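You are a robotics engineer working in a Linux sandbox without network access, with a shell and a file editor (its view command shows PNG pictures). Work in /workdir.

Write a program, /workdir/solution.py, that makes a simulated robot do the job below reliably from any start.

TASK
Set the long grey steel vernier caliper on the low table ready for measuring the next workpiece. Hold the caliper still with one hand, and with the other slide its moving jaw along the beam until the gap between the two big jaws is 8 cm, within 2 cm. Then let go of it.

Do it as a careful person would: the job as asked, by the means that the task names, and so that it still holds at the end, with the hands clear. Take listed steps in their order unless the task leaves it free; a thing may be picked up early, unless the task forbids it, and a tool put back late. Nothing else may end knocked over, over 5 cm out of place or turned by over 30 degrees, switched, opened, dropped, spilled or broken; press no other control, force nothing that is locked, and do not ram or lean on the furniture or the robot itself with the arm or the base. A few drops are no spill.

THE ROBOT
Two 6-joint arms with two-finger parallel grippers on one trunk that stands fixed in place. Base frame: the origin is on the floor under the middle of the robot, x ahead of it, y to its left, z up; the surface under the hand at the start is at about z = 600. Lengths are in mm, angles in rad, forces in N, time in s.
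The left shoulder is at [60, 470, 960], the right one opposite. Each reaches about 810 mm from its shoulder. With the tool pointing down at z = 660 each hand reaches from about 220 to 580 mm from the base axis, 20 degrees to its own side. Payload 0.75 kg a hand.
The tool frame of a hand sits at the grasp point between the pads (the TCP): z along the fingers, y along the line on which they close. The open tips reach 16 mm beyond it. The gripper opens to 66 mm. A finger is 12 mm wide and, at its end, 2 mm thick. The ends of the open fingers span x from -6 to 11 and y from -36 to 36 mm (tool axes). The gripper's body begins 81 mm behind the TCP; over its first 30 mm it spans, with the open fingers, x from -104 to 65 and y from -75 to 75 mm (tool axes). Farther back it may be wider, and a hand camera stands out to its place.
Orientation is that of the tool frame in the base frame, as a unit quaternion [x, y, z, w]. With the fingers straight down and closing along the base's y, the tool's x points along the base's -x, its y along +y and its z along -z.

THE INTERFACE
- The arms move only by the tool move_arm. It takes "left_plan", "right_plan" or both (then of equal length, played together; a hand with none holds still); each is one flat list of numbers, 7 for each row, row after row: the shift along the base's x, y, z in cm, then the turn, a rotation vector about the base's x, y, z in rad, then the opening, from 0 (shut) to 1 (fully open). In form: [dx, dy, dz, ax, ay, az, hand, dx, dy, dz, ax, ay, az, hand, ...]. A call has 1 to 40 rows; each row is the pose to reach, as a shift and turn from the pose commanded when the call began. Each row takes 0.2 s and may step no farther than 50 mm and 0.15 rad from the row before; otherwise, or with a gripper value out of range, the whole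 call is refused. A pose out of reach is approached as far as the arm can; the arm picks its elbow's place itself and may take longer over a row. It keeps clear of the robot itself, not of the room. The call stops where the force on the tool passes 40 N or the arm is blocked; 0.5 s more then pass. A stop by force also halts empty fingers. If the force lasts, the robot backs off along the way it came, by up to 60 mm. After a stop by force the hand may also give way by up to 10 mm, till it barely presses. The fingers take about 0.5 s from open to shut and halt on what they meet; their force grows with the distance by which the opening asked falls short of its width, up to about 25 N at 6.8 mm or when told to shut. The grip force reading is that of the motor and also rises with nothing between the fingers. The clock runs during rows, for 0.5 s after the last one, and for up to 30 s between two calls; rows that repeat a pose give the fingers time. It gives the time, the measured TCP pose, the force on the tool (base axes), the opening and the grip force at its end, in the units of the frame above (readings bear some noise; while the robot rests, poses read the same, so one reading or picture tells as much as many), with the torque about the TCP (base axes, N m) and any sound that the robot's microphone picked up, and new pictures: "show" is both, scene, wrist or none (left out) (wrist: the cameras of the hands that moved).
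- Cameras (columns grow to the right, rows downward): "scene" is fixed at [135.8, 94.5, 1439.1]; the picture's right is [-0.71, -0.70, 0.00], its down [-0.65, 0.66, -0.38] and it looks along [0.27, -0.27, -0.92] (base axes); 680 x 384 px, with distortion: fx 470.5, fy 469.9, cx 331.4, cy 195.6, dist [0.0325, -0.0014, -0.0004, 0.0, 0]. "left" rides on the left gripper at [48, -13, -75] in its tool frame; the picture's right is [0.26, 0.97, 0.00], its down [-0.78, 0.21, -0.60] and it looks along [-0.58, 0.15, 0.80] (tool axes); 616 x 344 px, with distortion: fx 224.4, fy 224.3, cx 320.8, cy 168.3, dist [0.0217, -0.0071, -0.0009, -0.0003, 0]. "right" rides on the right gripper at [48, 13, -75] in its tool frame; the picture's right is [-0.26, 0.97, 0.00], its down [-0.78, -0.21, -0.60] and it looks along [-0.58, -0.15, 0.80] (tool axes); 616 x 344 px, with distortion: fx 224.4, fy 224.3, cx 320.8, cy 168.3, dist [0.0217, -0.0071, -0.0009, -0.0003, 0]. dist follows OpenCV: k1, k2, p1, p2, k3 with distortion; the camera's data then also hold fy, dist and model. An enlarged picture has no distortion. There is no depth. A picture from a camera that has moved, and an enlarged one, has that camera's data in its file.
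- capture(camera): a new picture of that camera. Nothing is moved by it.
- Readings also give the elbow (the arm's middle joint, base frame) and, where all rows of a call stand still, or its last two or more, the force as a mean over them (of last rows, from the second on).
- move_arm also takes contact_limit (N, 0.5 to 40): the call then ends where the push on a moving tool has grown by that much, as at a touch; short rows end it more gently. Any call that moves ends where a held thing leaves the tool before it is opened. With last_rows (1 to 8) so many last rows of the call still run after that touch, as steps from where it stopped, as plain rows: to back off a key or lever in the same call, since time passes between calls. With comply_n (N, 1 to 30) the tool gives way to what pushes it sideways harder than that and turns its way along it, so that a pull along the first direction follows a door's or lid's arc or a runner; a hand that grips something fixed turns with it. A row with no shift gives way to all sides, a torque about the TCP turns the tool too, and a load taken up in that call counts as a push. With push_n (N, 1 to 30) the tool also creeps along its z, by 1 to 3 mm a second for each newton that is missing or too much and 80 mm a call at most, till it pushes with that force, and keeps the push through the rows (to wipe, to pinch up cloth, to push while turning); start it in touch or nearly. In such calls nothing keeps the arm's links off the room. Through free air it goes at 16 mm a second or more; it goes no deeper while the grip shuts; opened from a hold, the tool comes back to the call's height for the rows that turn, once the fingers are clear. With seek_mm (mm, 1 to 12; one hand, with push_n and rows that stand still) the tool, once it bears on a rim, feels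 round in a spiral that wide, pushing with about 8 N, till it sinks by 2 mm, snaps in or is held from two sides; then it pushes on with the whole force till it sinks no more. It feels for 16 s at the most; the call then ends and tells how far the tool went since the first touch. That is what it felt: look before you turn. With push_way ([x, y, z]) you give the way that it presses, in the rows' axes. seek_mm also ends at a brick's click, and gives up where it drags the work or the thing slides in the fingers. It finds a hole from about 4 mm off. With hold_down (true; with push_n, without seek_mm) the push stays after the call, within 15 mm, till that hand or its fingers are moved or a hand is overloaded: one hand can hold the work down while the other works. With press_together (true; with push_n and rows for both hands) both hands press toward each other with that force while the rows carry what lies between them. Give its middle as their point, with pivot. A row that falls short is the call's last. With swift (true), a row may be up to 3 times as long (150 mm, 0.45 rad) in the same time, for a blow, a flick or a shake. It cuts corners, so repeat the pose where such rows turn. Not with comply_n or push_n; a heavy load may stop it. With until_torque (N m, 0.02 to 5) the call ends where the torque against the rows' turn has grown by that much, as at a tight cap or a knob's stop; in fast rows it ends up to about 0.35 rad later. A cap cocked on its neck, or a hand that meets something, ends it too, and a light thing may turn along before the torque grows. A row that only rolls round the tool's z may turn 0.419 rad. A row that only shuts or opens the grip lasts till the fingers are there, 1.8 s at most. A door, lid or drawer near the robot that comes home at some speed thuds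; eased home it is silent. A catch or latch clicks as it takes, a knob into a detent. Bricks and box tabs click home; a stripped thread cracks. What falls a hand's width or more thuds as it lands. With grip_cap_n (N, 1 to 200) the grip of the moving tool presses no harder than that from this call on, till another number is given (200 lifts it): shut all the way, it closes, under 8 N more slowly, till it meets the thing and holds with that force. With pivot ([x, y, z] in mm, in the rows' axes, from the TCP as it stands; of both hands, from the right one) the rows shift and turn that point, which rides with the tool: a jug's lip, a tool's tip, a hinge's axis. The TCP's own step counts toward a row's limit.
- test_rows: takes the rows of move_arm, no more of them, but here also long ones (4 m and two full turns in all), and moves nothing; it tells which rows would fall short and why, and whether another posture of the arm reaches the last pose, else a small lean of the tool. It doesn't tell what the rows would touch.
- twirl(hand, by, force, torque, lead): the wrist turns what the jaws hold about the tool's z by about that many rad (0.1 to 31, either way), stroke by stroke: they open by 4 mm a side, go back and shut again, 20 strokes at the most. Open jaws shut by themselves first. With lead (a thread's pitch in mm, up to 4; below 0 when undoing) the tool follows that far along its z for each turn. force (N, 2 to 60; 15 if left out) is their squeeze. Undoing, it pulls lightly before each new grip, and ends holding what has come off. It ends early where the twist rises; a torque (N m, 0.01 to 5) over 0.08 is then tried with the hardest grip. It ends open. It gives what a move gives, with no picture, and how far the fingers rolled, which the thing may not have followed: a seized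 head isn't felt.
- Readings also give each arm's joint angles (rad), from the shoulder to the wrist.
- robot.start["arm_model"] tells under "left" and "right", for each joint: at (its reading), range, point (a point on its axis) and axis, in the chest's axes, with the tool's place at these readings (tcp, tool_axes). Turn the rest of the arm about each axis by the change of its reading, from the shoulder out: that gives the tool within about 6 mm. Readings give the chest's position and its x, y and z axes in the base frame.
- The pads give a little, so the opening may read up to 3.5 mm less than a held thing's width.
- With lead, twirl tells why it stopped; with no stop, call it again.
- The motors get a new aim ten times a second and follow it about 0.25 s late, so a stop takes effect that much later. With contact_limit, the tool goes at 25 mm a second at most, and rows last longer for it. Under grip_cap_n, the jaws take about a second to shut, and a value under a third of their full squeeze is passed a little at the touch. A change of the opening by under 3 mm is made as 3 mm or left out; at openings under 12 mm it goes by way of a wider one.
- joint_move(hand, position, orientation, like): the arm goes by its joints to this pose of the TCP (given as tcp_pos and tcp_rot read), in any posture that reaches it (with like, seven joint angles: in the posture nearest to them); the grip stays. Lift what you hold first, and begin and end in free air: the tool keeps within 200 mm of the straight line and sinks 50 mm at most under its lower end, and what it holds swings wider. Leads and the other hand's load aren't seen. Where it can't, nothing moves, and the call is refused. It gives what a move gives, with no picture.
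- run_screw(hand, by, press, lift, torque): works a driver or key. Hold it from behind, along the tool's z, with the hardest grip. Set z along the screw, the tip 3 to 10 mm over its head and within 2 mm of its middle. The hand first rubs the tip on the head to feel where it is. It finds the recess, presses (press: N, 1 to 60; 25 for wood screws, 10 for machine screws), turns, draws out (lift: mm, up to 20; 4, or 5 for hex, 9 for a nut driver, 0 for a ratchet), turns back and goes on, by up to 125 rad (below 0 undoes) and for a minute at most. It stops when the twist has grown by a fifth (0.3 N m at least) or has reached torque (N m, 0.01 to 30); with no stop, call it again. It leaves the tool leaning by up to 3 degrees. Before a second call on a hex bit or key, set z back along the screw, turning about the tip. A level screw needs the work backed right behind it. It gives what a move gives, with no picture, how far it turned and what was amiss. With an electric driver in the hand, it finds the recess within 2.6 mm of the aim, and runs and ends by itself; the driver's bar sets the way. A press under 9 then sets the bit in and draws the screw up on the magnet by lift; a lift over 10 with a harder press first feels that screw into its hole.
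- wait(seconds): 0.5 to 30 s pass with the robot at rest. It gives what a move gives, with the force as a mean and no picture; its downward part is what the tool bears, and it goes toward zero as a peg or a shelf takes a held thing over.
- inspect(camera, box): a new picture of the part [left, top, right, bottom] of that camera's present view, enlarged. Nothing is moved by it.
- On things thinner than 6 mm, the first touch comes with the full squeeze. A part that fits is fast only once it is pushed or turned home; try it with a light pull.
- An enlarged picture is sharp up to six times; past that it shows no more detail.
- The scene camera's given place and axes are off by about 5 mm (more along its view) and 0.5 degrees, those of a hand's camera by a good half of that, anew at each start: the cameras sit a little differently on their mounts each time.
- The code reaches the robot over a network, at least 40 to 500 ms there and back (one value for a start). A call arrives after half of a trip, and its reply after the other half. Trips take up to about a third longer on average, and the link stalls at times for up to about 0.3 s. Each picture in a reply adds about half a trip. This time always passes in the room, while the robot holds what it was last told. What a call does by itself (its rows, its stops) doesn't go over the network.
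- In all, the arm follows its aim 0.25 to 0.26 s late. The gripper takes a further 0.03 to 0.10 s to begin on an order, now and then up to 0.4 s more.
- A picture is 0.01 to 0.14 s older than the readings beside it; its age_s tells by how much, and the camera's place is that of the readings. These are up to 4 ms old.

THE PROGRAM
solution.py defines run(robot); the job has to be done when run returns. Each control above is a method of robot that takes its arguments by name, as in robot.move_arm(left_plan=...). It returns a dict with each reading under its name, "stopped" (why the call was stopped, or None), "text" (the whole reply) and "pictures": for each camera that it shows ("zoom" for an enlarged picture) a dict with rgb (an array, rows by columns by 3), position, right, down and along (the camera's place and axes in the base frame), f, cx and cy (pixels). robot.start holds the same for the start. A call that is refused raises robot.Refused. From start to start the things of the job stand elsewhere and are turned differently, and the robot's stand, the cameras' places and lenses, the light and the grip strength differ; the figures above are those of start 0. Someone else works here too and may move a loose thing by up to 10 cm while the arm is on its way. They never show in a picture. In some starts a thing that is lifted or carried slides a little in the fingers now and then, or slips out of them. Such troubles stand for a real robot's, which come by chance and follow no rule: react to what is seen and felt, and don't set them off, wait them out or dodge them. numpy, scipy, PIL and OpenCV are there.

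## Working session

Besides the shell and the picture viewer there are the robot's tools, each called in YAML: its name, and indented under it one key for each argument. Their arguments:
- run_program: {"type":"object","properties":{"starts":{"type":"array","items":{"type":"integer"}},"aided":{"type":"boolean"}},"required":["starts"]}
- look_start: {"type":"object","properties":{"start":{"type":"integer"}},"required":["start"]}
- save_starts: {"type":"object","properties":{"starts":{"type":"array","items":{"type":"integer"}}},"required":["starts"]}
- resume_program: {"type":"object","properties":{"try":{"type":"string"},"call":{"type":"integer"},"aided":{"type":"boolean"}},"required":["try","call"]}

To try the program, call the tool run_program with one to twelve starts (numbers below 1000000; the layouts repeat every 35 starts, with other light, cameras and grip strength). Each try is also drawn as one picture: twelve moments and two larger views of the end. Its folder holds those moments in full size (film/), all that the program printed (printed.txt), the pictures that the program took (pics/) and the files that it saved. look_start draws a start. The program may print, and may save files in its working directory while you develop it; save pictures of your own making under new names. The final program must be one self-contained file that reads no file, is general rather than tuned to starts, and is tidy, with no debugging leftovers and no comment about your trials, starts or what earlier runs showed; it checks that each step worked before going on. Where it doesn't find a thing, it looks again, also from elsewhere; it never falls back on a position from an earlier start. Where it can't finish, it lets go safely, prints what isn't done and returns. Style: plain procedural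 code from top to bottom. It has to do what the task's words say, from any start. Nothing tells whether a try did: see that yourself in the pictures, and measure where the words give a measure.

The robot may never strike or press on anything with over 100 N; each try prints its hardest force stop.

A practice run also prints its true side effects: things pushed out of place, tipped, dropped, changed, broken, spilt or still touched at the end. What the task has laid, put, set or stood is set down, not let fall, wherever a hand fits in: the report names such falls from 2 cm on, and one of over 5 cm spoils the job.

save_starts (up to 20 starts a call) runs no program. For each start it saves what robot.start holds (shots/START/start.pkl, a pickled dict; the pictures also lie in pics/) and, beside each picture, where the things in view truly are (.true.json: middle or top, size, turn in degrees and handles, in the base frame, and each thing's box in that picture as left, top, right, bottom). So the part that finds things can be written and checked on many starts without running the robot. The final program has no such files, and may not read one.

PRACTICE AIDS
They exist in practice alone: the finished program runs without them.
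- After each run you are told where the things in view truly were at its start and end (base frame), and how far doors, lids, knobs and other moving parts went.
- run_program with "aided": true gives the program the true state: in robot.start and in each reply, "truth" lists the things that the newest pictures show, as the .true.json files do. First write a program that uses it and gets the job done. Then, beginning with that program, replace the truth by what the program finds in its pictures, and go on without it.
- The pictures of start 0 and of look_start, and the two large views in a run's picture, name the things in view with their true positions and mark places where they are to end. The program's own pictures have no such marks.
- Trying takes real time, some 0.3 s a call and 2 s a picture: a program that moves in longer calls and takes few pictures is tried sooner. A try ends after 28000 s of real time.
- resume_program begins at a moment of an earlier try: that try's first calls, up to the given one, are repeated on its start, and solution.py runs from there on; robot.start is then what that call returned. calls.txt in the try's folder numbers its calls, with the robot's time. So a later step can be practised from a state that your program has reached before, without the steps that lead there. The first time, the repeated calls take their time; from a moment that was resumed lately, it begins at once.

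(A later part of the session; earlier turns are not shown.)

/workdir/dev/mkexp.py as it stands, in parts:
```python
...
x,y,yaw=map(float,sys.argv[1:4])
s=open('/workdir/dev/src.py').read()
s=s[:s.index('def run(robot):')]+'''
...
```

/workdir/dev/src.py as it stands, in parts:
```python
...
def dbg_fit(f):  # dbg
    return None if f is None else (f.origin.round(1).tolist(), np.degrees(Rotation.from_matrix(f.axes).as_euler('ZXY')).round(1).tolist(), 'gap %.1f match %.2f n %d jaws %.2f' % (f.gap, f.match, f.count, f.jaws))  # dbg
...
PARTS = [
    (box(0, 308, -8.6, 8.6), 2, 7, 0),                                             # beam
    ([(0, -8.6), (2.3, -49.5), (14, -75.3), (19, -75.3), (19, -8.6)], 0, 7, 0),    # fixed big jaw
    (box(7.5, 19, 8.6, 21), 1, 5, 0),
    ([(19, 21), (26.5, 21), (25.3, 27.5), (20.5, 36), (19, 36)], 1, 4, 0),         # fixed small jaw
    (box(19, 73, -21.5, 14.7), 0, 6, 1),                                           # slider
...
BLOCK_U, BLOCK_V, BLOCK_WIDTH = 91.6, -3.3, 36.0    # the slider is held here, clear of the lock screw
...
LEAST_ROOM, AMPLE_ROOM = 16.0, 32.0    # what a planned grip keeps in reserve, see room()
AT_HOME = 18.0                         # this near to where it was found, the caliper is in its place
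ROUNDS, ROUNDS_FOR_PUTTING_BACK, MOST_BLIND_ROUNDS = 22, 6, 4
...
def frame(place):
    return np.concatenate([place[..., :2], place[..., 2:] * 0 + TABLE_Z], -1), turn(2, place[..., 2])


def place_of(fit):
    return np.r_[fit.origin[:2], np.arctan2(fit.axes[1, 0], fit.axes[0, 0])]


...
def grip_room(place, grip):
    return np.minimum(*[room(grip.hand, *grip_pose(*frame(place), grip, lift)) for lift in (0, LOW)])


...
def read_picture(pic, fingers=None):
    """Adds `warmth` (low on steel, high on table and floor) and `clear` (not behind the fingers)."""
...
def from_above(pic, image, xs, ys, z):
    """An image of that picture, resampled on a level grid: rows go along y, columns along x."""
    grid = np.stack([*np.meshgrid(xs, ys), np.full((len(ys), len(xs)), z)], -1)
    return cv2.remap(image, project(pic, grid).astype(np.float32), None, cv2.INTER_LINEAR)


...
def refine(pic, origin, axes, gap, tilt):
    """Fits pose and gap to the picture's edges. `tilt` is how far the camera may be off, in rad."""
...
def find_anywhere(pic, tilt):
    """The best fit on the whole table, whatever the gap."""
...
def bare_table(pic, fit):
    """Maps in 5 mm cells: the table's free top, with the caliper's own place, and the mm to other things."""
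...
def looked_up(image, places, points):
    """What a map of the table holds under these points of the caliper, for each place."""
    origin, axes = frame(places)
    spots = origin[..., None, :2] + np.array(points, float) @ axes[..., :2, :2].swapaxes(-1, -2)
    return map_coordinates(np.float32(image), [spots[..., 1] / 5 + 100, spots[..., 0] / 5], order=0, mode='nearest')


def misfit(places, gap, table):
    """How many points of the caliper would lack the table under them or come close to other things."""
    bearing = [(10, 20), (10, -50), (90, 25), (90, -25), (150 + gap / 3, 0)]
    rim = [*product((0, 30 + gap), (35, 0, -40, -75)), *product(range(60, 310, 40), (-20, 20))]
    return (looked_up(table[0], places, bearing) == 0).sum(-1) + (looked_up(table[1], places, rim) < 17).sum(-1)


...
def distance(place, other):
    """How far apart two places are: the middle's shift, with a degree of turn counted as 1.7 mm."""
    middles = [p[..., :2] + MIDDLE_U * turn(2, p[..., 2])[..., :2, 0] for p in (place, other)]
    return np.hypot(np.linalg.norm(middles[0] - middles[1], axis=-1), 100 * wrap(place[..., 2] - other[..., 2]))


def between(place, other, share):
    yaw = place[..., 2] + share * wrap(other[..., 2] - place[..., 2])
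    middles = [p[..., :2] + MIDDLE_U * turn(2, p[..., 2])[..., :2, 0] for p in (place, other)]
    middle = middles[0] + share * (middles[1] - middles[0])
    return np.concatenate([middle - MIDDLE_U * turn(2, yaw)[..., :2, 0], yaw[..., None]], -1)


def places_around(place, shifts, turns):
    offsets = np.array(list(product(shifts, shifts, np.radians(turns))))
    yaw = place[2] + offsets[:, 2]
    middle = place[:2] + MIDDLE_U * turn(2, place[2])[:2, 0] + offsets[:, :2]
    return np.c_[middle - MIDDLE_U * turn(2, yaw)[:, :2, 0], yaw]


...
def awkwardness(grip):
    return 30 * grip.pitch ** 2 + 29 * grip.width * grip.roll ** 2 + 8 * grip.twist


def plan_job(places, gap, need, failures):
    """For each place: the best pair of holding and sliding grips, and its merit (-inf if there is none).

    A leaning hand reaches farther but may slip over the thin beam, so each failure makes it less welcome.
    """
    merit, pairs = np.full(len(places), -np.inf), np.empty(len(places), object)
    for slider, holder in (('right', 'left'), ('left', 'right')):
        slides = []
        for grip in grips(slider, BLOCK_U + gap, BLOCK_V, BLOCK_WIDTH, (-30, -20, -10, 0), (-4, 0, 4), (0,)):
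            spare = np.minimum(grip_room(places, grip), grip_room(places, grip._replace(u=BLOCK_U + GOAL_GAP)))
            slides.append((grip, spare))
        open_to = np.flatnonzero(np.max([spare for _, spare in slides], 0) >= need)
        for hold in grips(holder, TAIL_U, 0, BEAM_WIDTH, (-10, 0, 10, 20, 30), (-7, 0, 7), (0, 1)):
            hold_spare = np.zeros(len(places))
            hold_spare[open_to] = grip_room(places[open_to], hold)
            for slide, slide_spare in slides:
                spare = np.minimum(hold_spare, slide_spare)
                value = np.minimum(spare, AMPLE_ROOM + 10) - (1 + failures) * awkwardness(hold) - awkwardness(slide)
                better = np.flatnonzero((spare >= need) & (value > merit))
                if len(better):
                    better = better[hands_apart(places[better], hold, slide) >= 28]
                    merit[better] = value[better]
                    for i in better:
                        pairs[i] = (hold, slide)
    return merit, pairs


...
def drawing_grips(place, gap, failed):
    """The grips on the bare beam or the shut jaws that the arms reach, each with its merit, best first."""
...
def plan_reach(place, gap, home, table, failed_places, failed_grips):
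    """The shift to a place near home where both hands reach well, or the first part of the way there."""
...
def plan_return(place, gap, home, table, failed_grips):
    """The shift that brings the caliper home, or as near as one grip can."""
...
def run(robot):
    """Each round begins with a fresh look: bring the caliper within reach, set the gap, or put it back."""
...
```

View /workdir/runs/042_start23/film.png

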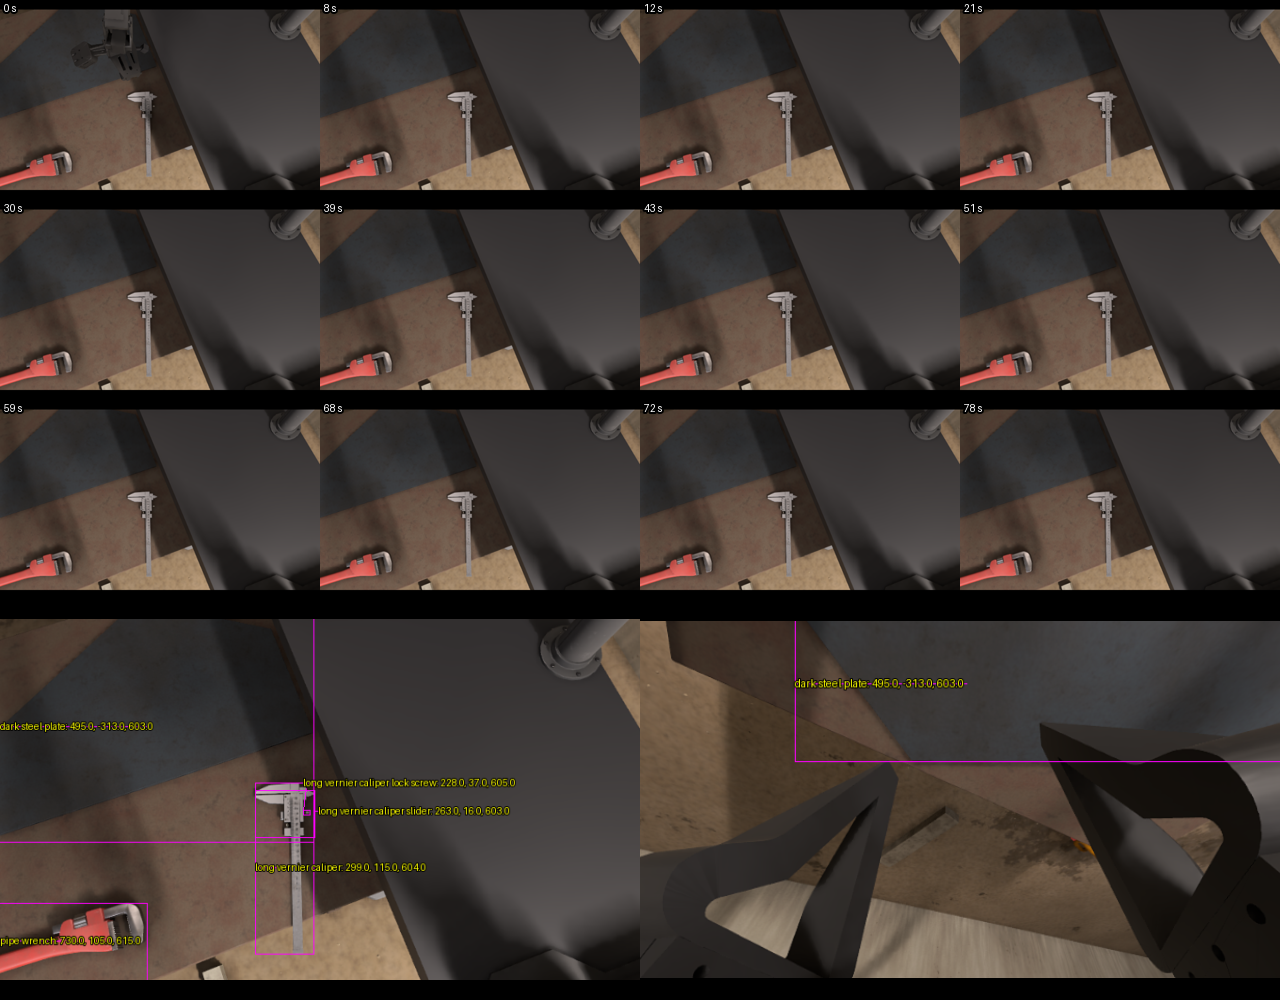

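View /workdir/runs/042_start20/film.png

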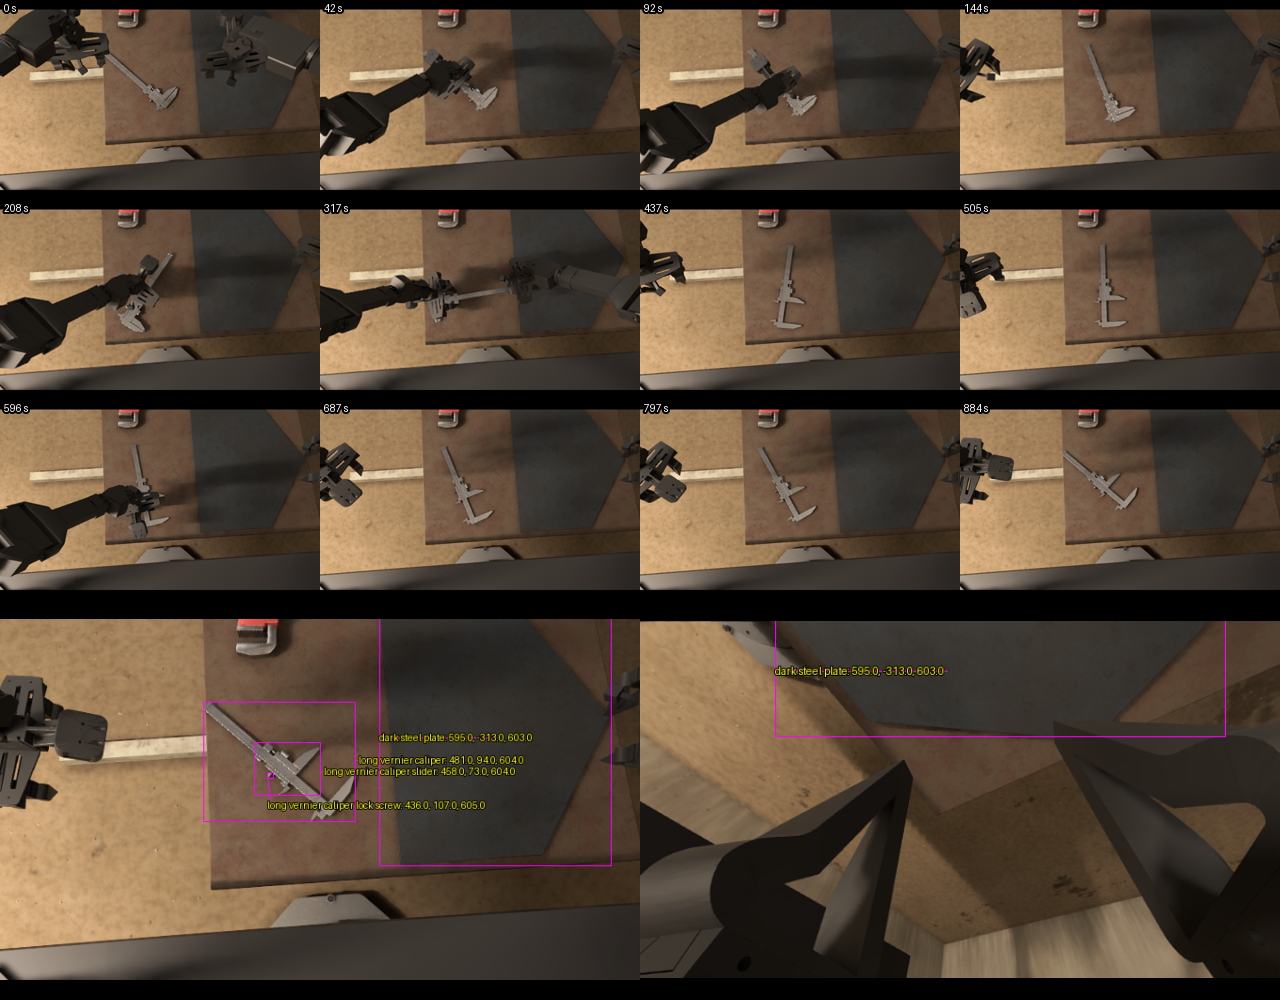

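```bash
cd /workdir; cat dev/t10.py; cat dev/t8.py; ls runs/042_start23/pics | head; cat runs/042_start23/pics/003_scene.json
```

```text
from src import *
import time,sys
from multiprocessing import Pool
def job(i):
    rng=np.random.default_rng(i+int(sys.argv[2]))
    s=pickle.load(open(f'../shots/{i}/start.pkl','rb')); pic=read_picture(s['pictures']['scene'])
    fit=find_anywhere(pic,0.005); table=bare_table(pic,fit); h=place_of(fit)
    G=lambda g:'%s%d/%d/%d/%d%s'%(g.hand[0],round(g.u),*np.degrees(g[4:7]).round(),'f'*g.flip)
    out=[]
    cases=[h]+([np.array([492,-198.7,np.radians(72.8)])] if i==16 else [])
    while len(cases)<int(sys.argv[1]):
        d=rng.uniform(45,100); al=np.radians(rng.uniform(-180,180)) if rng.random()<.3 else np.radians(rng.uniform(-90,70)); t=np.radians(rng.uniform(-28,28))
        c=h[:2]+70*np.array([np.cos(h[2]),np.sin(h[2])])+d*np.array([np.cos(al),np.sin(al)])
        p=np.r_[c-70*np.array([np.cos(h[2]+t),np.sin(h[2]+t)]),h[2]+t]
        if rests(p[None],2,table)[0]: cases.append(p)
    for place in cases:
        line='%2d %-22s'%(i,np.round(place*[1,1,57.3])); ok=False;t0=time.time()
        for k in range(4):
            pair=plan_job(place[None],2,LEAST_ROOM if k==0 else 12)[1][0]
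            if pair is not None: ok=True; line+=' JOB(%s %s)'%tuple(map(G,pair)); break
            try: grip,goal=plan_reach(place,2,h,table,[],[])
            except Setback: break
            line+=' %s>%d'%(G(grip),distance(place,goal)); place=goal
        if ok:
            for k in range(4):
                if distance(place,h)<AT_HOME: break
                grip,goal=plan_return(place,80,h,table,[])
                if grip is None: break
                line+=' %s>%d'%(G(grip),distance(place,goal)); place=goal
            line+=' left %d'%distance(place,h)+(' FAR' if distance(place,h)>20 else '')
        else: line+=' FAIL'
        out.append(line+' (%.0fs)'%(time.time()-t0))
    return out
with Pool(2) as p:
    for o in p.imap(job,range(20)): print('\n'.join(o),flush=True)
# scene finder over all saved survey pictures
from src import *
from t5 import loadpic
import glob,re,sys,os
from multiprocessing import Pool
def job(a):
    run,j,T=a
    pic=read_picture(loadpic(j)); fit=find_anywhere(pic,0.005)
    z=j[:-14]+'%03d_zoom.json'%(int(j[-14:-11])+1)
    fit=refine(read_picture(loadpic(z)),*fit[:3],0.005)
    e=np.hypot(*(fit.origin[:2]-T[:2])); 
    return (run,j[-14:-11],round(e),round(np.degrees(wrap(place_of(fit)[2]-np.radians(T[2]))),1),round(fit.gap-T[3],1),round(fit.match,2),fit.count,round(fit.jaws,2),is_whole(fit))
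jobs=[]
for run in sorted(sum([glob.glob('../runs/%s_*'%p) for p in sys.argv[1:]],[])):
    Ts=[[float(x) for x in re.search(r"'TRUE', \[(.*?), (.*?)\], (.*?), 'tilt'.*\], (.*?)\)",l).groups()] for l in open(run+'/dbg.txt') if l.startswith('    scene') and 'TRUE' in l and 'None)' not in l]
    zs=sorted(glob.glob(run+'/pics/*_zoom.json'))
    if len(zs)!=len(Ts): print('skip',run); continue
    for z,T in zip(zs,Ts): jobs.append((run[8:],z[:-13]+'%03d_scene.json'%(int(z[-13:-10])-1),np.array(T)))
with Pool(os.cpu_count()) as p: R=p.map(job,jobs)
for r in R:
    if r[2]>20 or abs(r[3])>2 or abs(r[4])>2.5 or not r[-1] or r[5]<0.8 or r[7]<0.6: print(r)
print(len(R),'min match',min(r[5] for r in R),'min jaws',min(r[7] for r in R))
000_left.json
000_left.png
000_right.json
000_right.png
000_scene.json
000_scene.png
003_scene.json
003_scene.png
004_zoom.json
004_zoom.png
{"position": [290.2, 247.9, 1502.7], "right": [-0.9361, 0.3516, 0.0], "down": [0.3403, 0.906, -0.2516], "along": [-0.0885, -0.2355, -0.9678], "f": 519.4, "cx": 331.4, "cy": 195.6, "fy": 518.7, "dist": [0.0325, -0.0014, -0.0004, 0.0, 0], "model": "radial", "age_s": 0.039}
```

```bash
cd /workdir/dev; grep -n "def loadpic" -A12 t5.py; cat > t13.py <<'E'
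from src import *
import json,sys,glob
def loadpic(j):
    d=json.load(open(j)); p={k:(np.array(v,float) if isinstance(v,list) else v) for k,v in d.items()}
    p['rgb']=cv2.imread(j[:-5]+'.png')[...,::-1].copy(); return p
G=lambda g:'%s%d/%d/%d/%d%s'%(g.hand[0],round(g.u),*np.degrees(g[4:7]).round(),'f'*g.flip)
def first(run):
    z=sorted(glob.glob(run+'/pics/*_zoom.json'))[0]; j=z[:-13]+'%03d_scene.json'%(int(z[-13:-10])-1)
    pic=read_picture(loadpic(j)); fit=find_anywhere(pic,0.005); fit=refine(read_picture(loadpic(z)),*fit[:3],0.005)
    return pic,fit
def draw(pic,fit,table,places=()):
    xs, ys = np.arange(0, 800, 5.0), np.arange(-500, 500, 5.0)
    im=from_above(pic,pic['rgb'],np.arange(0,800,5/3),np.arange(-500,500,5/3),600.)[...,::-1].copy(); im=np.uint8(255*(im/255.)**.6)
    m=np.zeros(table[0].shape+(3,),np.uint8); m[table[0]]=(0,120,0); m[table[1]==0]=(0,0,160); m=cv2.resize(m,None,fx=3,fy=3,interpolation=0)
    for p in places:
        o,a=frame(p)
        for sh,_,_,r in PARTS:
            c=o+(np.array(sh)+[fit.gap*r,0])@a[:,:2].T
            for I in (im,m): cv2.polylines(I,[np.int32((c[:,:2]-[0,-500])*3/5)],True,(0,255,255))
    return np.hstack([im[::-1],m[::-1]])
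if __name__=='__main__':
    pic,fit=first(sys.argv[1]); print(dbg_fit(fit)); table=bare_table(pic,fit); place=place_of(fit)
    goals = places_around(place, range(-180, 181, 15), range(-130, 131, 10))
    mis=misfit(goals,fit.gap,table); print('fit',(mis==0).sum(),len(goals))
    m=plan_job(goals,fit.gap,LEAST_ROOM+4,0)[0]; ok=np.isfinite(m); print('job ok',ok.sum(),'both',(ok&(mis==0)).sum(), np.bincount(mis[ok]))
    print([(round(v),G(g)) for v,g in drawing_grips(place,fit.gap,[])[:8]])
    o=np.lexsort((distance(goals,place),mis+100*~ok))[:3]
    for i in o: print(goals[i]*[1,1,57.3],mis[i],m[i])
    cv2.imwrite('/tmp/v.png',draw(pic,fit,table,[place,goals[o[0]]]))
E
python3 t13.py ../runs/042_start23
```

```text
4:def loadpic(j):
5-    d=json.load(open(j)); d={k:(np.array(v) if isinstance(v,list) else v) for k,v in d.items()}
6-    d['rgb']=np.array(Image.open(j[:-4]+'png').convert('RGB')); return d
7-def drawmap(table,places):
8-    im=np.zeros(table[0].shape+(3,),np.uint8); im[...,1]=table[0]*150; im[...,2]=table[1]*150
9-    im=cv2.resize(im.transpose(1,0,2)[::-1,::-1],None,fx=4,fy=4,interpolation=0)
10-    for pl,col in zip(places,[(255,255,255),(255,255,0),(0,255,255)]):
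11-        o,a=frame(pl)
12-        for sh,*_ in PARTS:
13-            c=o+np.array(sh)@a[:,:2].T
14-            cv2.polylines(im,[np.c_[(500-c[:,1])/5*4,(800-c[:,0])/5*4].astype(np.int32)],True,col,1)
15-    return im
16-if __name__=='__main__':
([224.9, -18.3, 602.3], [70.8, 0.1, 0.0], 'gap 2.7 match 0.83 n 412 jaws 0.61')
fit 5175 16875
job ok 207 both 0 [ 0  0  1  0  7  3  1  0  6  0 24  5 73 35  4 13 35]
[(30, 'l145/0/0/0'), (30, 'l125/0/0/0'), (28, 'l165/0/0/0'), (28, 'l145/0/-12/0'), (27, 'l165/0/-12/0'), (27, 'l125/0/0/5'), (26, 'l185/0/-12/0'), (26, 'l145/0/0/5')]
[304.44130783 -99.11283357 100.83216388] 2 0.673862935234089
[ 262.73593486 -101.83711574   90.83142727] 4 1.737790087656462
[ 247.73593486 -101.83711574   90.83142727] 4 -4.123494221957655
```

View /tmp/v.png

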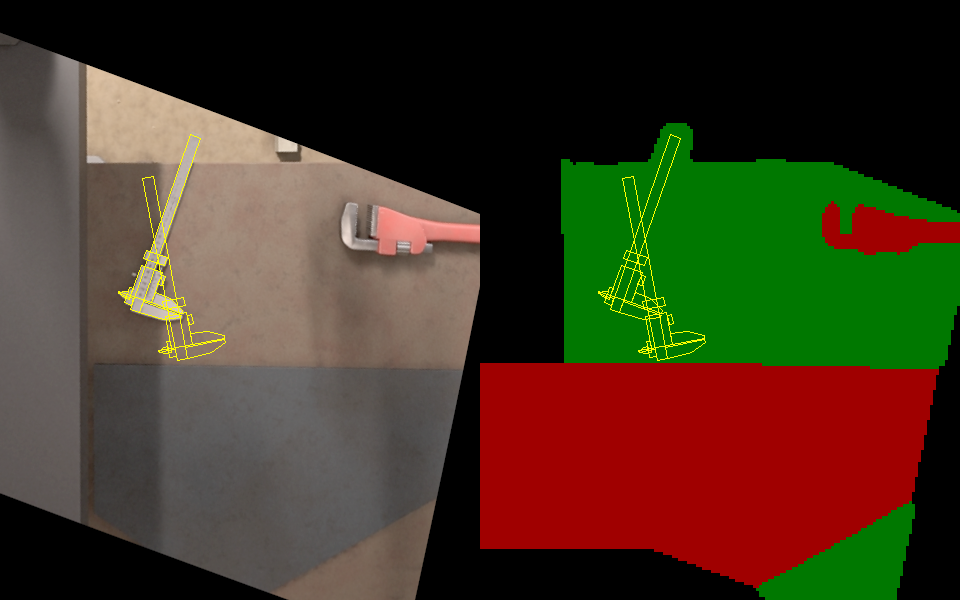

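```bash
cd /workdir; cp dev/src.py dev/src_v4.py; python3 - <<'E'
s=open('dev/src.py').read()
def rep(a,b):
    global s
    assert s.count(a)==1,(a,s.count(a))
    s=s.replace(a,b)
rep('''def misfit(places, gap, table):
''','''def misfit(places, gap, table, clearance=AMPLE_CLEARANCE):
''')
rep('''    return (looked_up(table[0], places, bearing) == 0).sum(-1) + (looked_up(table[1], places, rim) < 17).sum(-1)
''','''    return (looked_up(table[0], places, bearing) == 0).sum(-1) + (looked_up(table[1], places, rim) < clearance).sum(-1)
''')
rep('''AT_HOME = 18.0 ''','''LEAST_CLEARANCE, AMPLE_CLEARANCE = 9.0, 17.0    # between the caliper and other things
AT_HOME = 18.0 ''')
rep('''    goals = places_around(place, range(-180, 181, 15), range(-130, 131, 10))
    goals = goals[misfit(goals, gap, table) == 0]
    merit = plan_job(goals, gap, LEAST_ROOM + 4, len(failed_places))[0] - 0.3 * distance(goals, home)
    merit -= 20 * sum(distance(goals, old) < 40 for old in failed_places)
    for share in (1.0, 0.6, 0.3):
        stops = between(place, goals, share)
        safe = misfit(stops, gap, table) == 0
''','''    goals = places_around(place, range(-200, 201, 10), range(-170, 181, 10))
    goals = goals[misfit(goals, gap, table, LEAST_CLEARANCE) == 0]
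    merit = plan_job(goals, gap, LEAST_ROOM, len(failed_places))[0] - 0.3 * distance(goals, home)
    merit -= 4 * misfit(goals, gap, table) + 20 * sum(distance(goals, old) < 40 for old in failed_places)
    for share in (1.0, 0.6, 0.3):
        stops = between(place, goals, share)
        safe = misfit(stops, gap, table, LEAST_CLEARANCE) == 0
''')
open('dev/src.py','w').write(s)
E
cd dev; cat > t14.py <<'E'
from t13 import *
import time
from multiprocessing import Pool
def plan(place,h,table,gap=2):
    line='%-22s'%(np.round(place*[1,1,57.3])); ok=False; t0=time.time(); total=0
    for k in range(5):
        pair=plan_job(place[None],gap,LEAST_ROOM if k==0 else 12,0)[1][0]
        if pair is not None:
            ok=True; line+=' JOB%s(%s %s r%d/%d)'%(np.round(place*[1,1,57.3]),*map(G,pair),grip_room(place,pair[0]),grip_room(place,pair[1]._replace(u=BLOCK_U+80))); break
        try: grip,goal=plan_reach(place,gap,h,table,[],[])
        except Setback: break
        line+=' %s>%d'%(G(grip),distance(place,goal)); place=goal
    if ok:
        for k in range(5):
            if distance(place,h)<AT_HOME: break
            grip,goal=plan_return(place,80,h,table,[])
            if grip is None: break
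            line+=' %s>%d'%(G(grip),distance(place,goal)); place=goal
        line+=' left %d'%distance(place,h)+(' FAR' if distance(place,h)>20 else '')
    else: line+=' FAIL'
    return line+' (%.0fs)'%(time.time()-t0)
def job(run):
    pic,fit=first(run); table=bare_table(pic,fit); h=place_of(fit)
    return run[-8:]+' '+plan(h,h,table)
if __name__=='__main__':
    runs={}
    for r in sorted(glob.glob('../runs/039_*')+glob.glob('../runs/04*')): runs[int(r.split('start')[1])%35]=r
    with Pool(2) as p:
        for o in p.imap(job,[runs[k] for k in sorted(runs)]): print(o,flush=True)
E
nproc; time python3 t14.py
```

```text
2
start105 [257. -63.  19.]       r19/90/0/0>125 JOB[ 381. -186.   89.](l289/0/0/0f r94/0/-30/0 r44/31) r65/0/0/0f>125 left 0 (5s)
_start71 [ 256. -138.   96.]    r19/90/0/0>40 JOB[ 296. -138.   96.](l289/0/0/0f r94/0/-30/0 r26/23) r65/0/0/0>40 left 0 (4s)
start142 [ 451. -152.  176.]    r125/0/-12/0>186 JOB[ 349. -148.  106.](l289/0/0/7f r94/0/-30/0 r39/36) r65/0/0/0>186 left 0 (4s)
_start73 [349. -75. 122.]       l165/0/0/0>60 JOB[ 329. -134.  102.](l289/0/0/0f r94/0/-30/0 r27/32) r65/0/-12/0>60 left 0 (4s)
start144 [ 357. -116.  115.]    l145/0/12/0>28 JOB[ 341. -145.  105.](l289/0/0/7f r94/0/-30/0 r38/36) r65/0/0/0>28 left 0 (3s)
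start110 [ 376. -130.   89.]    l185/0/12/0>59 JOB[ 363. -169.   99.](l289/0/0/0f r94/0/-30/0 r39/34) r45/0/0/0>59 left 0 (5s)
start146 [ 407. -102.  138.]    l165/0/12/0>56 JOB[ 360. -155.  108.](l289/0/0/7f r94/0/-30/0 r39/37) l205/0/0/0>56 left 0 (4s)
_start77 [425. -94. 157.]       r125/0/-12/0>101 JOB[ 337. -130.  107.](l289/0/0/7f r94/0/-30/0 r27/28) r65/0/0/0>101 left 0 (4s)
start148 [ 499. -135. -177.]    r125/0/-12/0>180 JOB[ 375. -155. -247.](l289/0/0/7f r94/0/-30/0 r29/32) r65/0/0/0>180 left 0 (4s)
_start79 [337. -79.  85.]       l125/0/12/0>66 JOB[ 324. -130.   95.](l289/0/0/0f r94/0/-30/0 r30/26) r65/0/-12/0>66 left 0 (4s)
start150 [491. -58. 162.]       l205/0/12/0>145 JOB[515. 181. 212.](r289/0/20/-7f l94/0/-10/0 r16/39) l205/0/12/0>145 left 0 (4s)
start151 [440. -14. 169.]       l145/0/0/5>161 JOB[415. 199. 249.](r289/0/10/-7f l94/0/-20/0 r33/44) l205/0/-12/5>161 left 0 (4s)
start152 [ 491. -164.  153.]    r125/0/0/0>106 JOB[ 378. -184.  103.](l289/0/0/7f r94/0/-30/0 r47/39) r65/0/0/0>106 left 0 (4s)
_start83 [447. -47. 132.]       l125/0/12/0>82 JOB[ 326. -123.  102.](l289/0/0/0f r94/0/-30/0 r23/24) l205/0/0/0>82 left 0 (4s)
_start84 [269. -80.  79.]       l125/0/0/0>28 JOB[ 286. -102.   89.](l289/0/0/0f r94/0/-30/0 r21/18) l205/0/0/0>28 left 0 (4s)
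start120 [493.  10. 167.]       l145/0/12/0>129 JOB[ 332. -138.   97.](l289/0/0/0f r94/0/-30/0 r31/30) l205/0/0/0>129 left 0 (4s)
start121 [ 442. -181.   94.]    l265/0/12/0>50 JOB[ 392. -191.   94.](l289/0/0/0f r94/0/-30/0 r47/31) r65/0/-12/0>50 left 0 (4s)
_start87 [468. -95. 153.]       l245/0/0/0>78 JOB[ 371. -137.  113.](l289/0/0/7f r94/0/-30/-4 r31/31) l245/0/0/0>78 left 0 (4s)
start123 [402. -86. 103.]       l145/0/12/0>66 JOB[ 335. -140.   93.](l289/0/0/0f r94/0/-30/0 r36/26) l205/0/0/0>66 left 0 (5s)
_start89 [449. -82. 148.]       l205/0/0/0>94 JOB[ 320. -123.   98.](l289/0/0/0f r94/0/-30/0 r25/25) l205/0/0/0>94 left 0 (4s)
_start20 [360.  -4.  44.]       l125/0/0/-10f>235 JOB[332. 213. -76.](r289/0/30/0f l94/0/-10/-4 r33/33) l65/0/0/-10f>235 left 0 (4s)
_start21 [384. -79.  80.]       l165/0/12/0>93 JOB[ 341. -141.   90.](l289/0/0/0f r94/0/-30/0 r40/23) l205/0/0/0>93 left 0 (4s)
_start22 [ 307. -112.   63.]    l265/0/0/0>68 JOB[ 345. -148.   93.](l289/0/0/0f r94/0/-30/0 r39/28) r65/0/-12/5>68 left 0 (4s)
_start23 [225. -18.  71.]       l145/0/0/0>78 JOB[278. -97.  91.](l289/0/0/0f r94/0/-30/0 r17/18) l205/0/-12/0>78 left 0 (5s)
_start24 [354. -77.  66.]       l185/0/12/-5>92 JOB[ 336. -140.   86.](l289/0/0/0f r94/0/-30/0 r43/22) r45/0/-12/5>92 left 0 (4s)
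_start25 [372.   2.  57.]       l125/0/0/-5f>256 JOB[321. 198. -73.](r289/0/30/0f l94/0/-10/0 r33/32) l65/0/12/-5f>256 left 0 (4s)
_start26 [ 439. -117.  113.]    l165/0/12/0>61 JOB[ 337. -139.   93.](l289/0/0/0f r94/0/-30/0 r36/25) l205/0/0/0>61 left 0 (4s)
_start27 [ 349. -126.  123.]    r125/0/0/0>56 JOB[ 340. -167.  103.](l289/0/0/7f r94/0/-30/4 r45/41) r65/0/0/0>56 left 0 (4s)
_start28 [ 246. -141.   81.]    JOB[ 246. -141.   81.](l289/0/30/0f r94/0/-10/0 r34/23) left 0 (0s)
_start29 [ 332. -131.   81.]    l165/0/12/0>34 JOB[ 329. -133.   91.](l289/0/0/0f r94/0/-30/0 r35/24) r65/0/0/0>34 left 0 (4s)
real	1m33.018s
user	2m54.145s
sys	0m1.421s
```

```bash
cd /workdir; python3 - <<'E'
s=open('dev/src.py').read()
def rep(a,b):
    global s
    assert s.count(a)==1,(a,s.count(a))
    s=s.replace(a,b)
rep('''                value = np.minimum(spare, AMPLE_ROOM + 10) - (1 + failures) * awkwardness(hold) - awkwardness(slide)
''','''                value = np.minimum(spare, AMPLE_ROOM + 10) + 1.5 * np.minimum(spare - LEAST_ROOM - 8, 0)
                value -= (1 + failures) * awkwardness(hold) + awkwardness(slide)
''')
open('dev/src.py','w').write(s)
E
cp dev/src.py solution.py
```

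```text
(no output)
```

run_program:
  starts: [23,20,25,26,29,27]
  aided: true

```text
start 23: the program ran to its end; ended at 463 s after 293 calls; force stops 0; side effects: none; picture: runs/043_start23/film.png
truly, at the start (base frame, mm): long vernier caliper middle [299.0, 115.0, 604.0], turned 71.0 degrees; long vernier caliper slider middle [263.0, 16.0, 603.0], slid to 2.0 (shut 0.0, open 200.0); long vernier caliper lock screw middle [228.0, 37.0, 605.0], turned to 0.0 degrees (shut 0.0, open 90.0); dark steel plate middle [495.0, -313.0, 603.0], turned 90.0 degrees; pipe wrench middle [730.0, 105.0, 615.0], turned 176.0 degrees
truly, at the end (base frame, mm): long vernier caliper middle [298.0, 109.0, 604.0], turned 71.0 degrees; long vernier caliper slider middle [288.0, 83.0, 604.0], slid to 79.3 (shut 0.0, open 200.0); dark steel plate middle [495.0, -313.0, 603.0], turned 90.0 degrees; long vernier caliper lock screw middle [253.0, 104.0, 605.0], turned to 0.0 degrees (shut 0.0, open 90.0); pipe wrench middle [730.0, 105.0, 615.0], turned 176.0 degrees
truly, parts that move: long vernier caliper slider slides from 0 (shut) to 200 (open) mm: 2 at the start, -0 to 87.5 on the way, 79.3 at the end; long vernier caliper lock screw turns from 0 (shut) to 90 (open) degrees: 0 at the start, 0 to 0 on the way, 0 at the end
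Drawing the caliper to where both hands reach it.
Setback: the caliper is not where it was seen.
Drawing the caliper to where both hands reach it.
Setback: a move was stopped: stopped in row 4 (left hand): the held thing left the tool; the commanded pose is now the measured one.
Drawing the caliper to where both hands reach it.
Holding the beam and sliding the jaw from a gap of 0 mm.
Holding the beam and sliding the jaw from a gap of 88 mm.
Putting the caliper back in its place.
The gap is 81 mm and the hands are clear.

start 20: the program ran to its end; ended at 723 s after 406 calls; force stops 0; side effects: none; picture: runs/043_start20/film.png
truly, at the start (base frame, mm): long vernier caliper middle [482.0, 91.0, 604.0], turned 44.0 degrees; long vernier caliper slider middle [405.0, 20.0, 603.0], slid to 2.0 (shut 0.0, open 200.0); long vernier caliper lock screw middle [384.0, 53.0, 605.0], turned to 0.0 degrees (shut 0.0, open 90.0); dark steel plate middle [595.0, -313.0, 603.0], turned 90.0 degrees; pipe wrench middle [830.0, 105.0, 615.0], turned 176.0 degrees
truly, at the end (base frame, mm): long vernier caliper middle [481.0, 86.0, 604.0], turned 40.0 degrees; long vernier caliper slider middle [457.0, 68.0, 603.0], slid to 77.1 (shut 0.0, open 200.0); dark steel plate middle [595.0, -313.0, 603.0], turned 90.0 degrees; long vernier caliper lock screw middle [438.0, 103.0, 605.0], turned to 0.0 degrees (shut 0.0, open 90.0)
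truly, parts that move: long vernier caliper slider slides from 0 (shut) to 200 (open) mm: 2 at the start, 1.5 to 77.1 on the way, 77.1 at the end; long vernier caliper lock screw turns from 0 (shut) to 90 (open) degrees: 0 at the start, 0 to 0 on the way, 0 at the end
Drawing the caliper to where both hands reach it.
Setback: the caliper is not where it was seen.
Drawing the caliper to where both hands reach it.
Holding the beam and sliding the jaw from a gap of 3 mm.
Putting the caliper back in its place.
Setback: a move was stopped: stopped in row 6 (left hand): the held thing left the tool; the commanded pose is now the measured one.
Putting the caliper back in its place.
Setback: a move was stopped: stopped in row 2 (left hand): the held thing left the tool; the commanded pose is now the measured one.
Putting the caliper back in its place.
Setback: a move was stopped: stopped in row 2 (left hand): the held thing left the tool; the commanded pose is now the measured one.
Putting the caliper back in its place.
Setback: a move was stopped: stopped in row 2 (left hand): the held thing left the tool; the commanded pose is now the measured one.
Putting the caliper back in its place.
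Setback: a move was stopped: stopped in row 4 (left hand): the held thing left the tool; the commanded pose is now the measured one.
Putting the caliper back in its place.
Putting the caliper back in its place.
Setback: a move was stopped: stopped in row 3 (left hand): the held thing left the tool; the commanded pose is now the measured one.
The gap is 79 mm and the hands are clear.

start 25: the program ran to its end; ended at 427 s after 257 calls; force stops 0; side effects: none; picture: runs/043_start25/film.png
truly, at the start (base frame, mm): long vernier caliper middle [460.0, 123.0, 604.0], turned 57.0 degrees; long vernier caliper slider middle [402.0, 36.0, 603.0], slid to 2.0 (shut 0.0, open 200.0); long vernier caliper lock screw middle [373.0, 64.0, 605.0], turned to 0.0 degrees (shut 0.0, open 90.0); dark steel plate middle [545.0, -312.0, 603.0], turned 90.0 degrees; pipe wrench middle [780.0, 105.0, 615.0], turned 176.0 degrees
truly, at the end (base frame, mm): long vernier caliper middle [460.0, 123.0, 604.0], turned 57.0 degrees; long vernier caliper slider middle [444.0, 101.0, 603.0], slid to 79.6 (shut 0.0, open 200.0); dark steel plate middle [545.0, -312.0, 603.0], turned 90.0 degrees; long vernier caliper lock screw middle [415.0, 129.0, 605.0], turned to 0.0 degrees (shut 0.0, open 90.0)
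truly, parts that move: long vernier caliper slider slides from 0 (shut) to 200 (open) mm: 2 at the start, 1.2 to 79.7 on the way, 79.6 at the end; long vernier caliper lock screw turns from 0 (shut) to 90 (open) degrees: 0 at the start, 0 to 0 on the way, 0 at the end
Drawing the caliper to where both hands reach it.
Holding the beam and sliding the jaw from a gap of 2 mm.
Putting the caliper back in its place.
Setback: a move was stopped: stopped in row 6 (left hand): the held thing left the tool; the commanded pose is now the measured one.
Putting the caliper back in its place.
Setback: a move was stopped: stopped in row 6 (left hand): the held thing left the tool; the commanded pose is now the measured one.
Putting the caliper back in its place.
The gap is 81 mm and the hands are clear.

start 26: the program ran to its end; ended at 253 s after 161 calls; force stops 0; side effects: none; picture: runs/043_start26/film.png
truly, at the start (base frame, mm): long vernier caliper middle [387.0, 30.0, 604.0], turned 113.0 degrees; long vernier caliper slider middle [426.0, -67.0, 603.0], slid to 2.0 (shut 0.0, open 200.0); long vernier caliper lock screw middle [387.0, -75.0, 605.0], turned to 0.0 degrees (shut 0.0, open 90.0); dark steel plate middle [545.0, -363.0, 603.0], turned 90.0 degrees; pipe wrench middle [780.0, 55.0, 615.0], turned 176.0 degrees
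truly, at the end (base frame, mm): long vernier caliper middle [384.0, 30.0, 604.0], turned 112.0 degrees; long vernier caliper slider middle [392.0, 9.0, 603.0], slid to 83.9 (shut 0.0, open 200.0); dark steel plate middle [545.0, -363.0, 603.0], turned 90.0 degrees; long vernier caliper lock screw middle [352.0, 1.0, 605.0], turned to 0.0 degrees (shut 0.0, open 90.0)
truly, parts that move: long vernier caliper slider slides from 0 (shut) to 200 (open) mm: 2 at the start, 1.7 to 83.9 on the way, 83.9 at the end; long vernier caliper lock screw turns from 0 (shut) to 90 (open) degrees: 0 at the start, 0 to 0 on the way, 0 at the end
Drawing the caliper to where both hands reach it.
Holding the beam and sliding the jaw from a gap of 2 mm.
Putting the caliper back in its place.
The gap is 84 mm and the hands are clear.

start 29: the program ran to its end; ended at 378 s after 258 calls; force stops 0; side effects: none; picture: runs/043_start29/film.png
truly, at the start (base frame, mm): long vernier caliper middle [380.0, 11.0, 604.0], turned 81.0 degrees; long vernier caliper slider middle [361.0, -92.0, 603.0], slid to 2.0 (shut 0.0, open 200.0); dark steel plate middle [545.0, -363.0, 603.0], turned 90.0 degrees; long vernier caliper lock screw middle [324.0, -78.0, 605.0], turned to 0.0 degrees (shut 0.0, open 90.0); pipe wrench middle [780.0, 55.0, 615.0], turned 176.0 degrees
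truly, at the end (base frame, mm): long vernier caliper middle [377.0, 12.0, 604.0], turned 81.0 degrees; long vernier caliper slider middle [371.0, -17.0, 603.0], slid to 76.9 (shut 0.0, open 200.0); dark steel plate middle [545.0, -363.0, 603.0], turned 90.0 degrees; long vernier caliper lock screw middle [333.0, -3.0, 605.0], turned to 0.0 degrees (shut 0.0, open 90.0)
truly, parts that move: long vernier caliper slider slides from 0 (shut) to 200 (open) mm: 2 at the start, -0 to 77.2 on the way, 76.9 at the end; long vernier caliper lock screw turns from 0 (shut) to 90 (open) degrees: 0 at the start, 0 to 0 on the way, 0 at the end
Drawing the caliper to where both hands reach it.
Setback: the caliper is not where it was seen.
Drawing the caliper to where both hands reach it.
Setback: a move was stopped: stopped in row 4 (right hand): the held thing left the tool; the commanded pose is now the measured one.
Drawing the caliper to where both hands reach it.
Holding the beam and sliding the jaw from a gap of 2 mm.
Putting the caliper back in its place.
Setback: a move was stopped: stopped in row 4 (right hand): the held thing left the tool; the commanded pose is now the measured one.
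Putting the caliper back in its place.
The gap is 78 mm and the hands are clear.

start 27: the program ran to its end; ended at 249 s after 167 calls; force stops 0; side effects: none; picture: runs/043_start27/film.png
truly, at the start (base frame, mm): long vernier caliper middle [278.0, 14.0, 604.0], turned 123.0 degrees; long vernier caliper slider middle [334.0, -75.0, 603.0], slid to 2.0 (shut 0.0, open 200.0); long vernier caliper lock screw middle [296.0, -89.0, 605.0], turned to 0.0 degrees (shut 0.0, open 90.0); dark steel plate middle [545.0, -413.0, 603.0], turned 90.0 degrees; pipe wrench middle [780.0, 5.0, 615.0], turned 176.0 degrees
truly, at the end (base frame, mm): long vernier caliper middle [278.0, 15.0, 604.0], turned 122.0 degrees; long vernier caliper slider middle [293.0, -13.0, 604.0], slid to 75.4 (shut 0.0, open 200.0); dark steel plate middle [545.0, -413.0, 603.0], turned 90.0 degrees; long vernier caliper lock screw middle [256.0, -27.0, 605.0], turned to 0.0 degrees (shut 0.0, open 90.0)
truly, parts that move: long vernier caliper slider slides from 0 (shut) to 200 (open) mm: 2 at the start, 1.9 to 75.4 on the way, 75.4 at the end; long vernier caliper lock screw turns from 0 (shut) to 90 (open) degrees: 0 at the start, 0 to 0 on the way, 0 at the end
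Drawing the caliper to where both hands reach it.
Holding the beam and sliding the jaw from a gap of 5 mm.
Putting the caliper back in its place.
The gap is 78 mm and the hands are clear.
```

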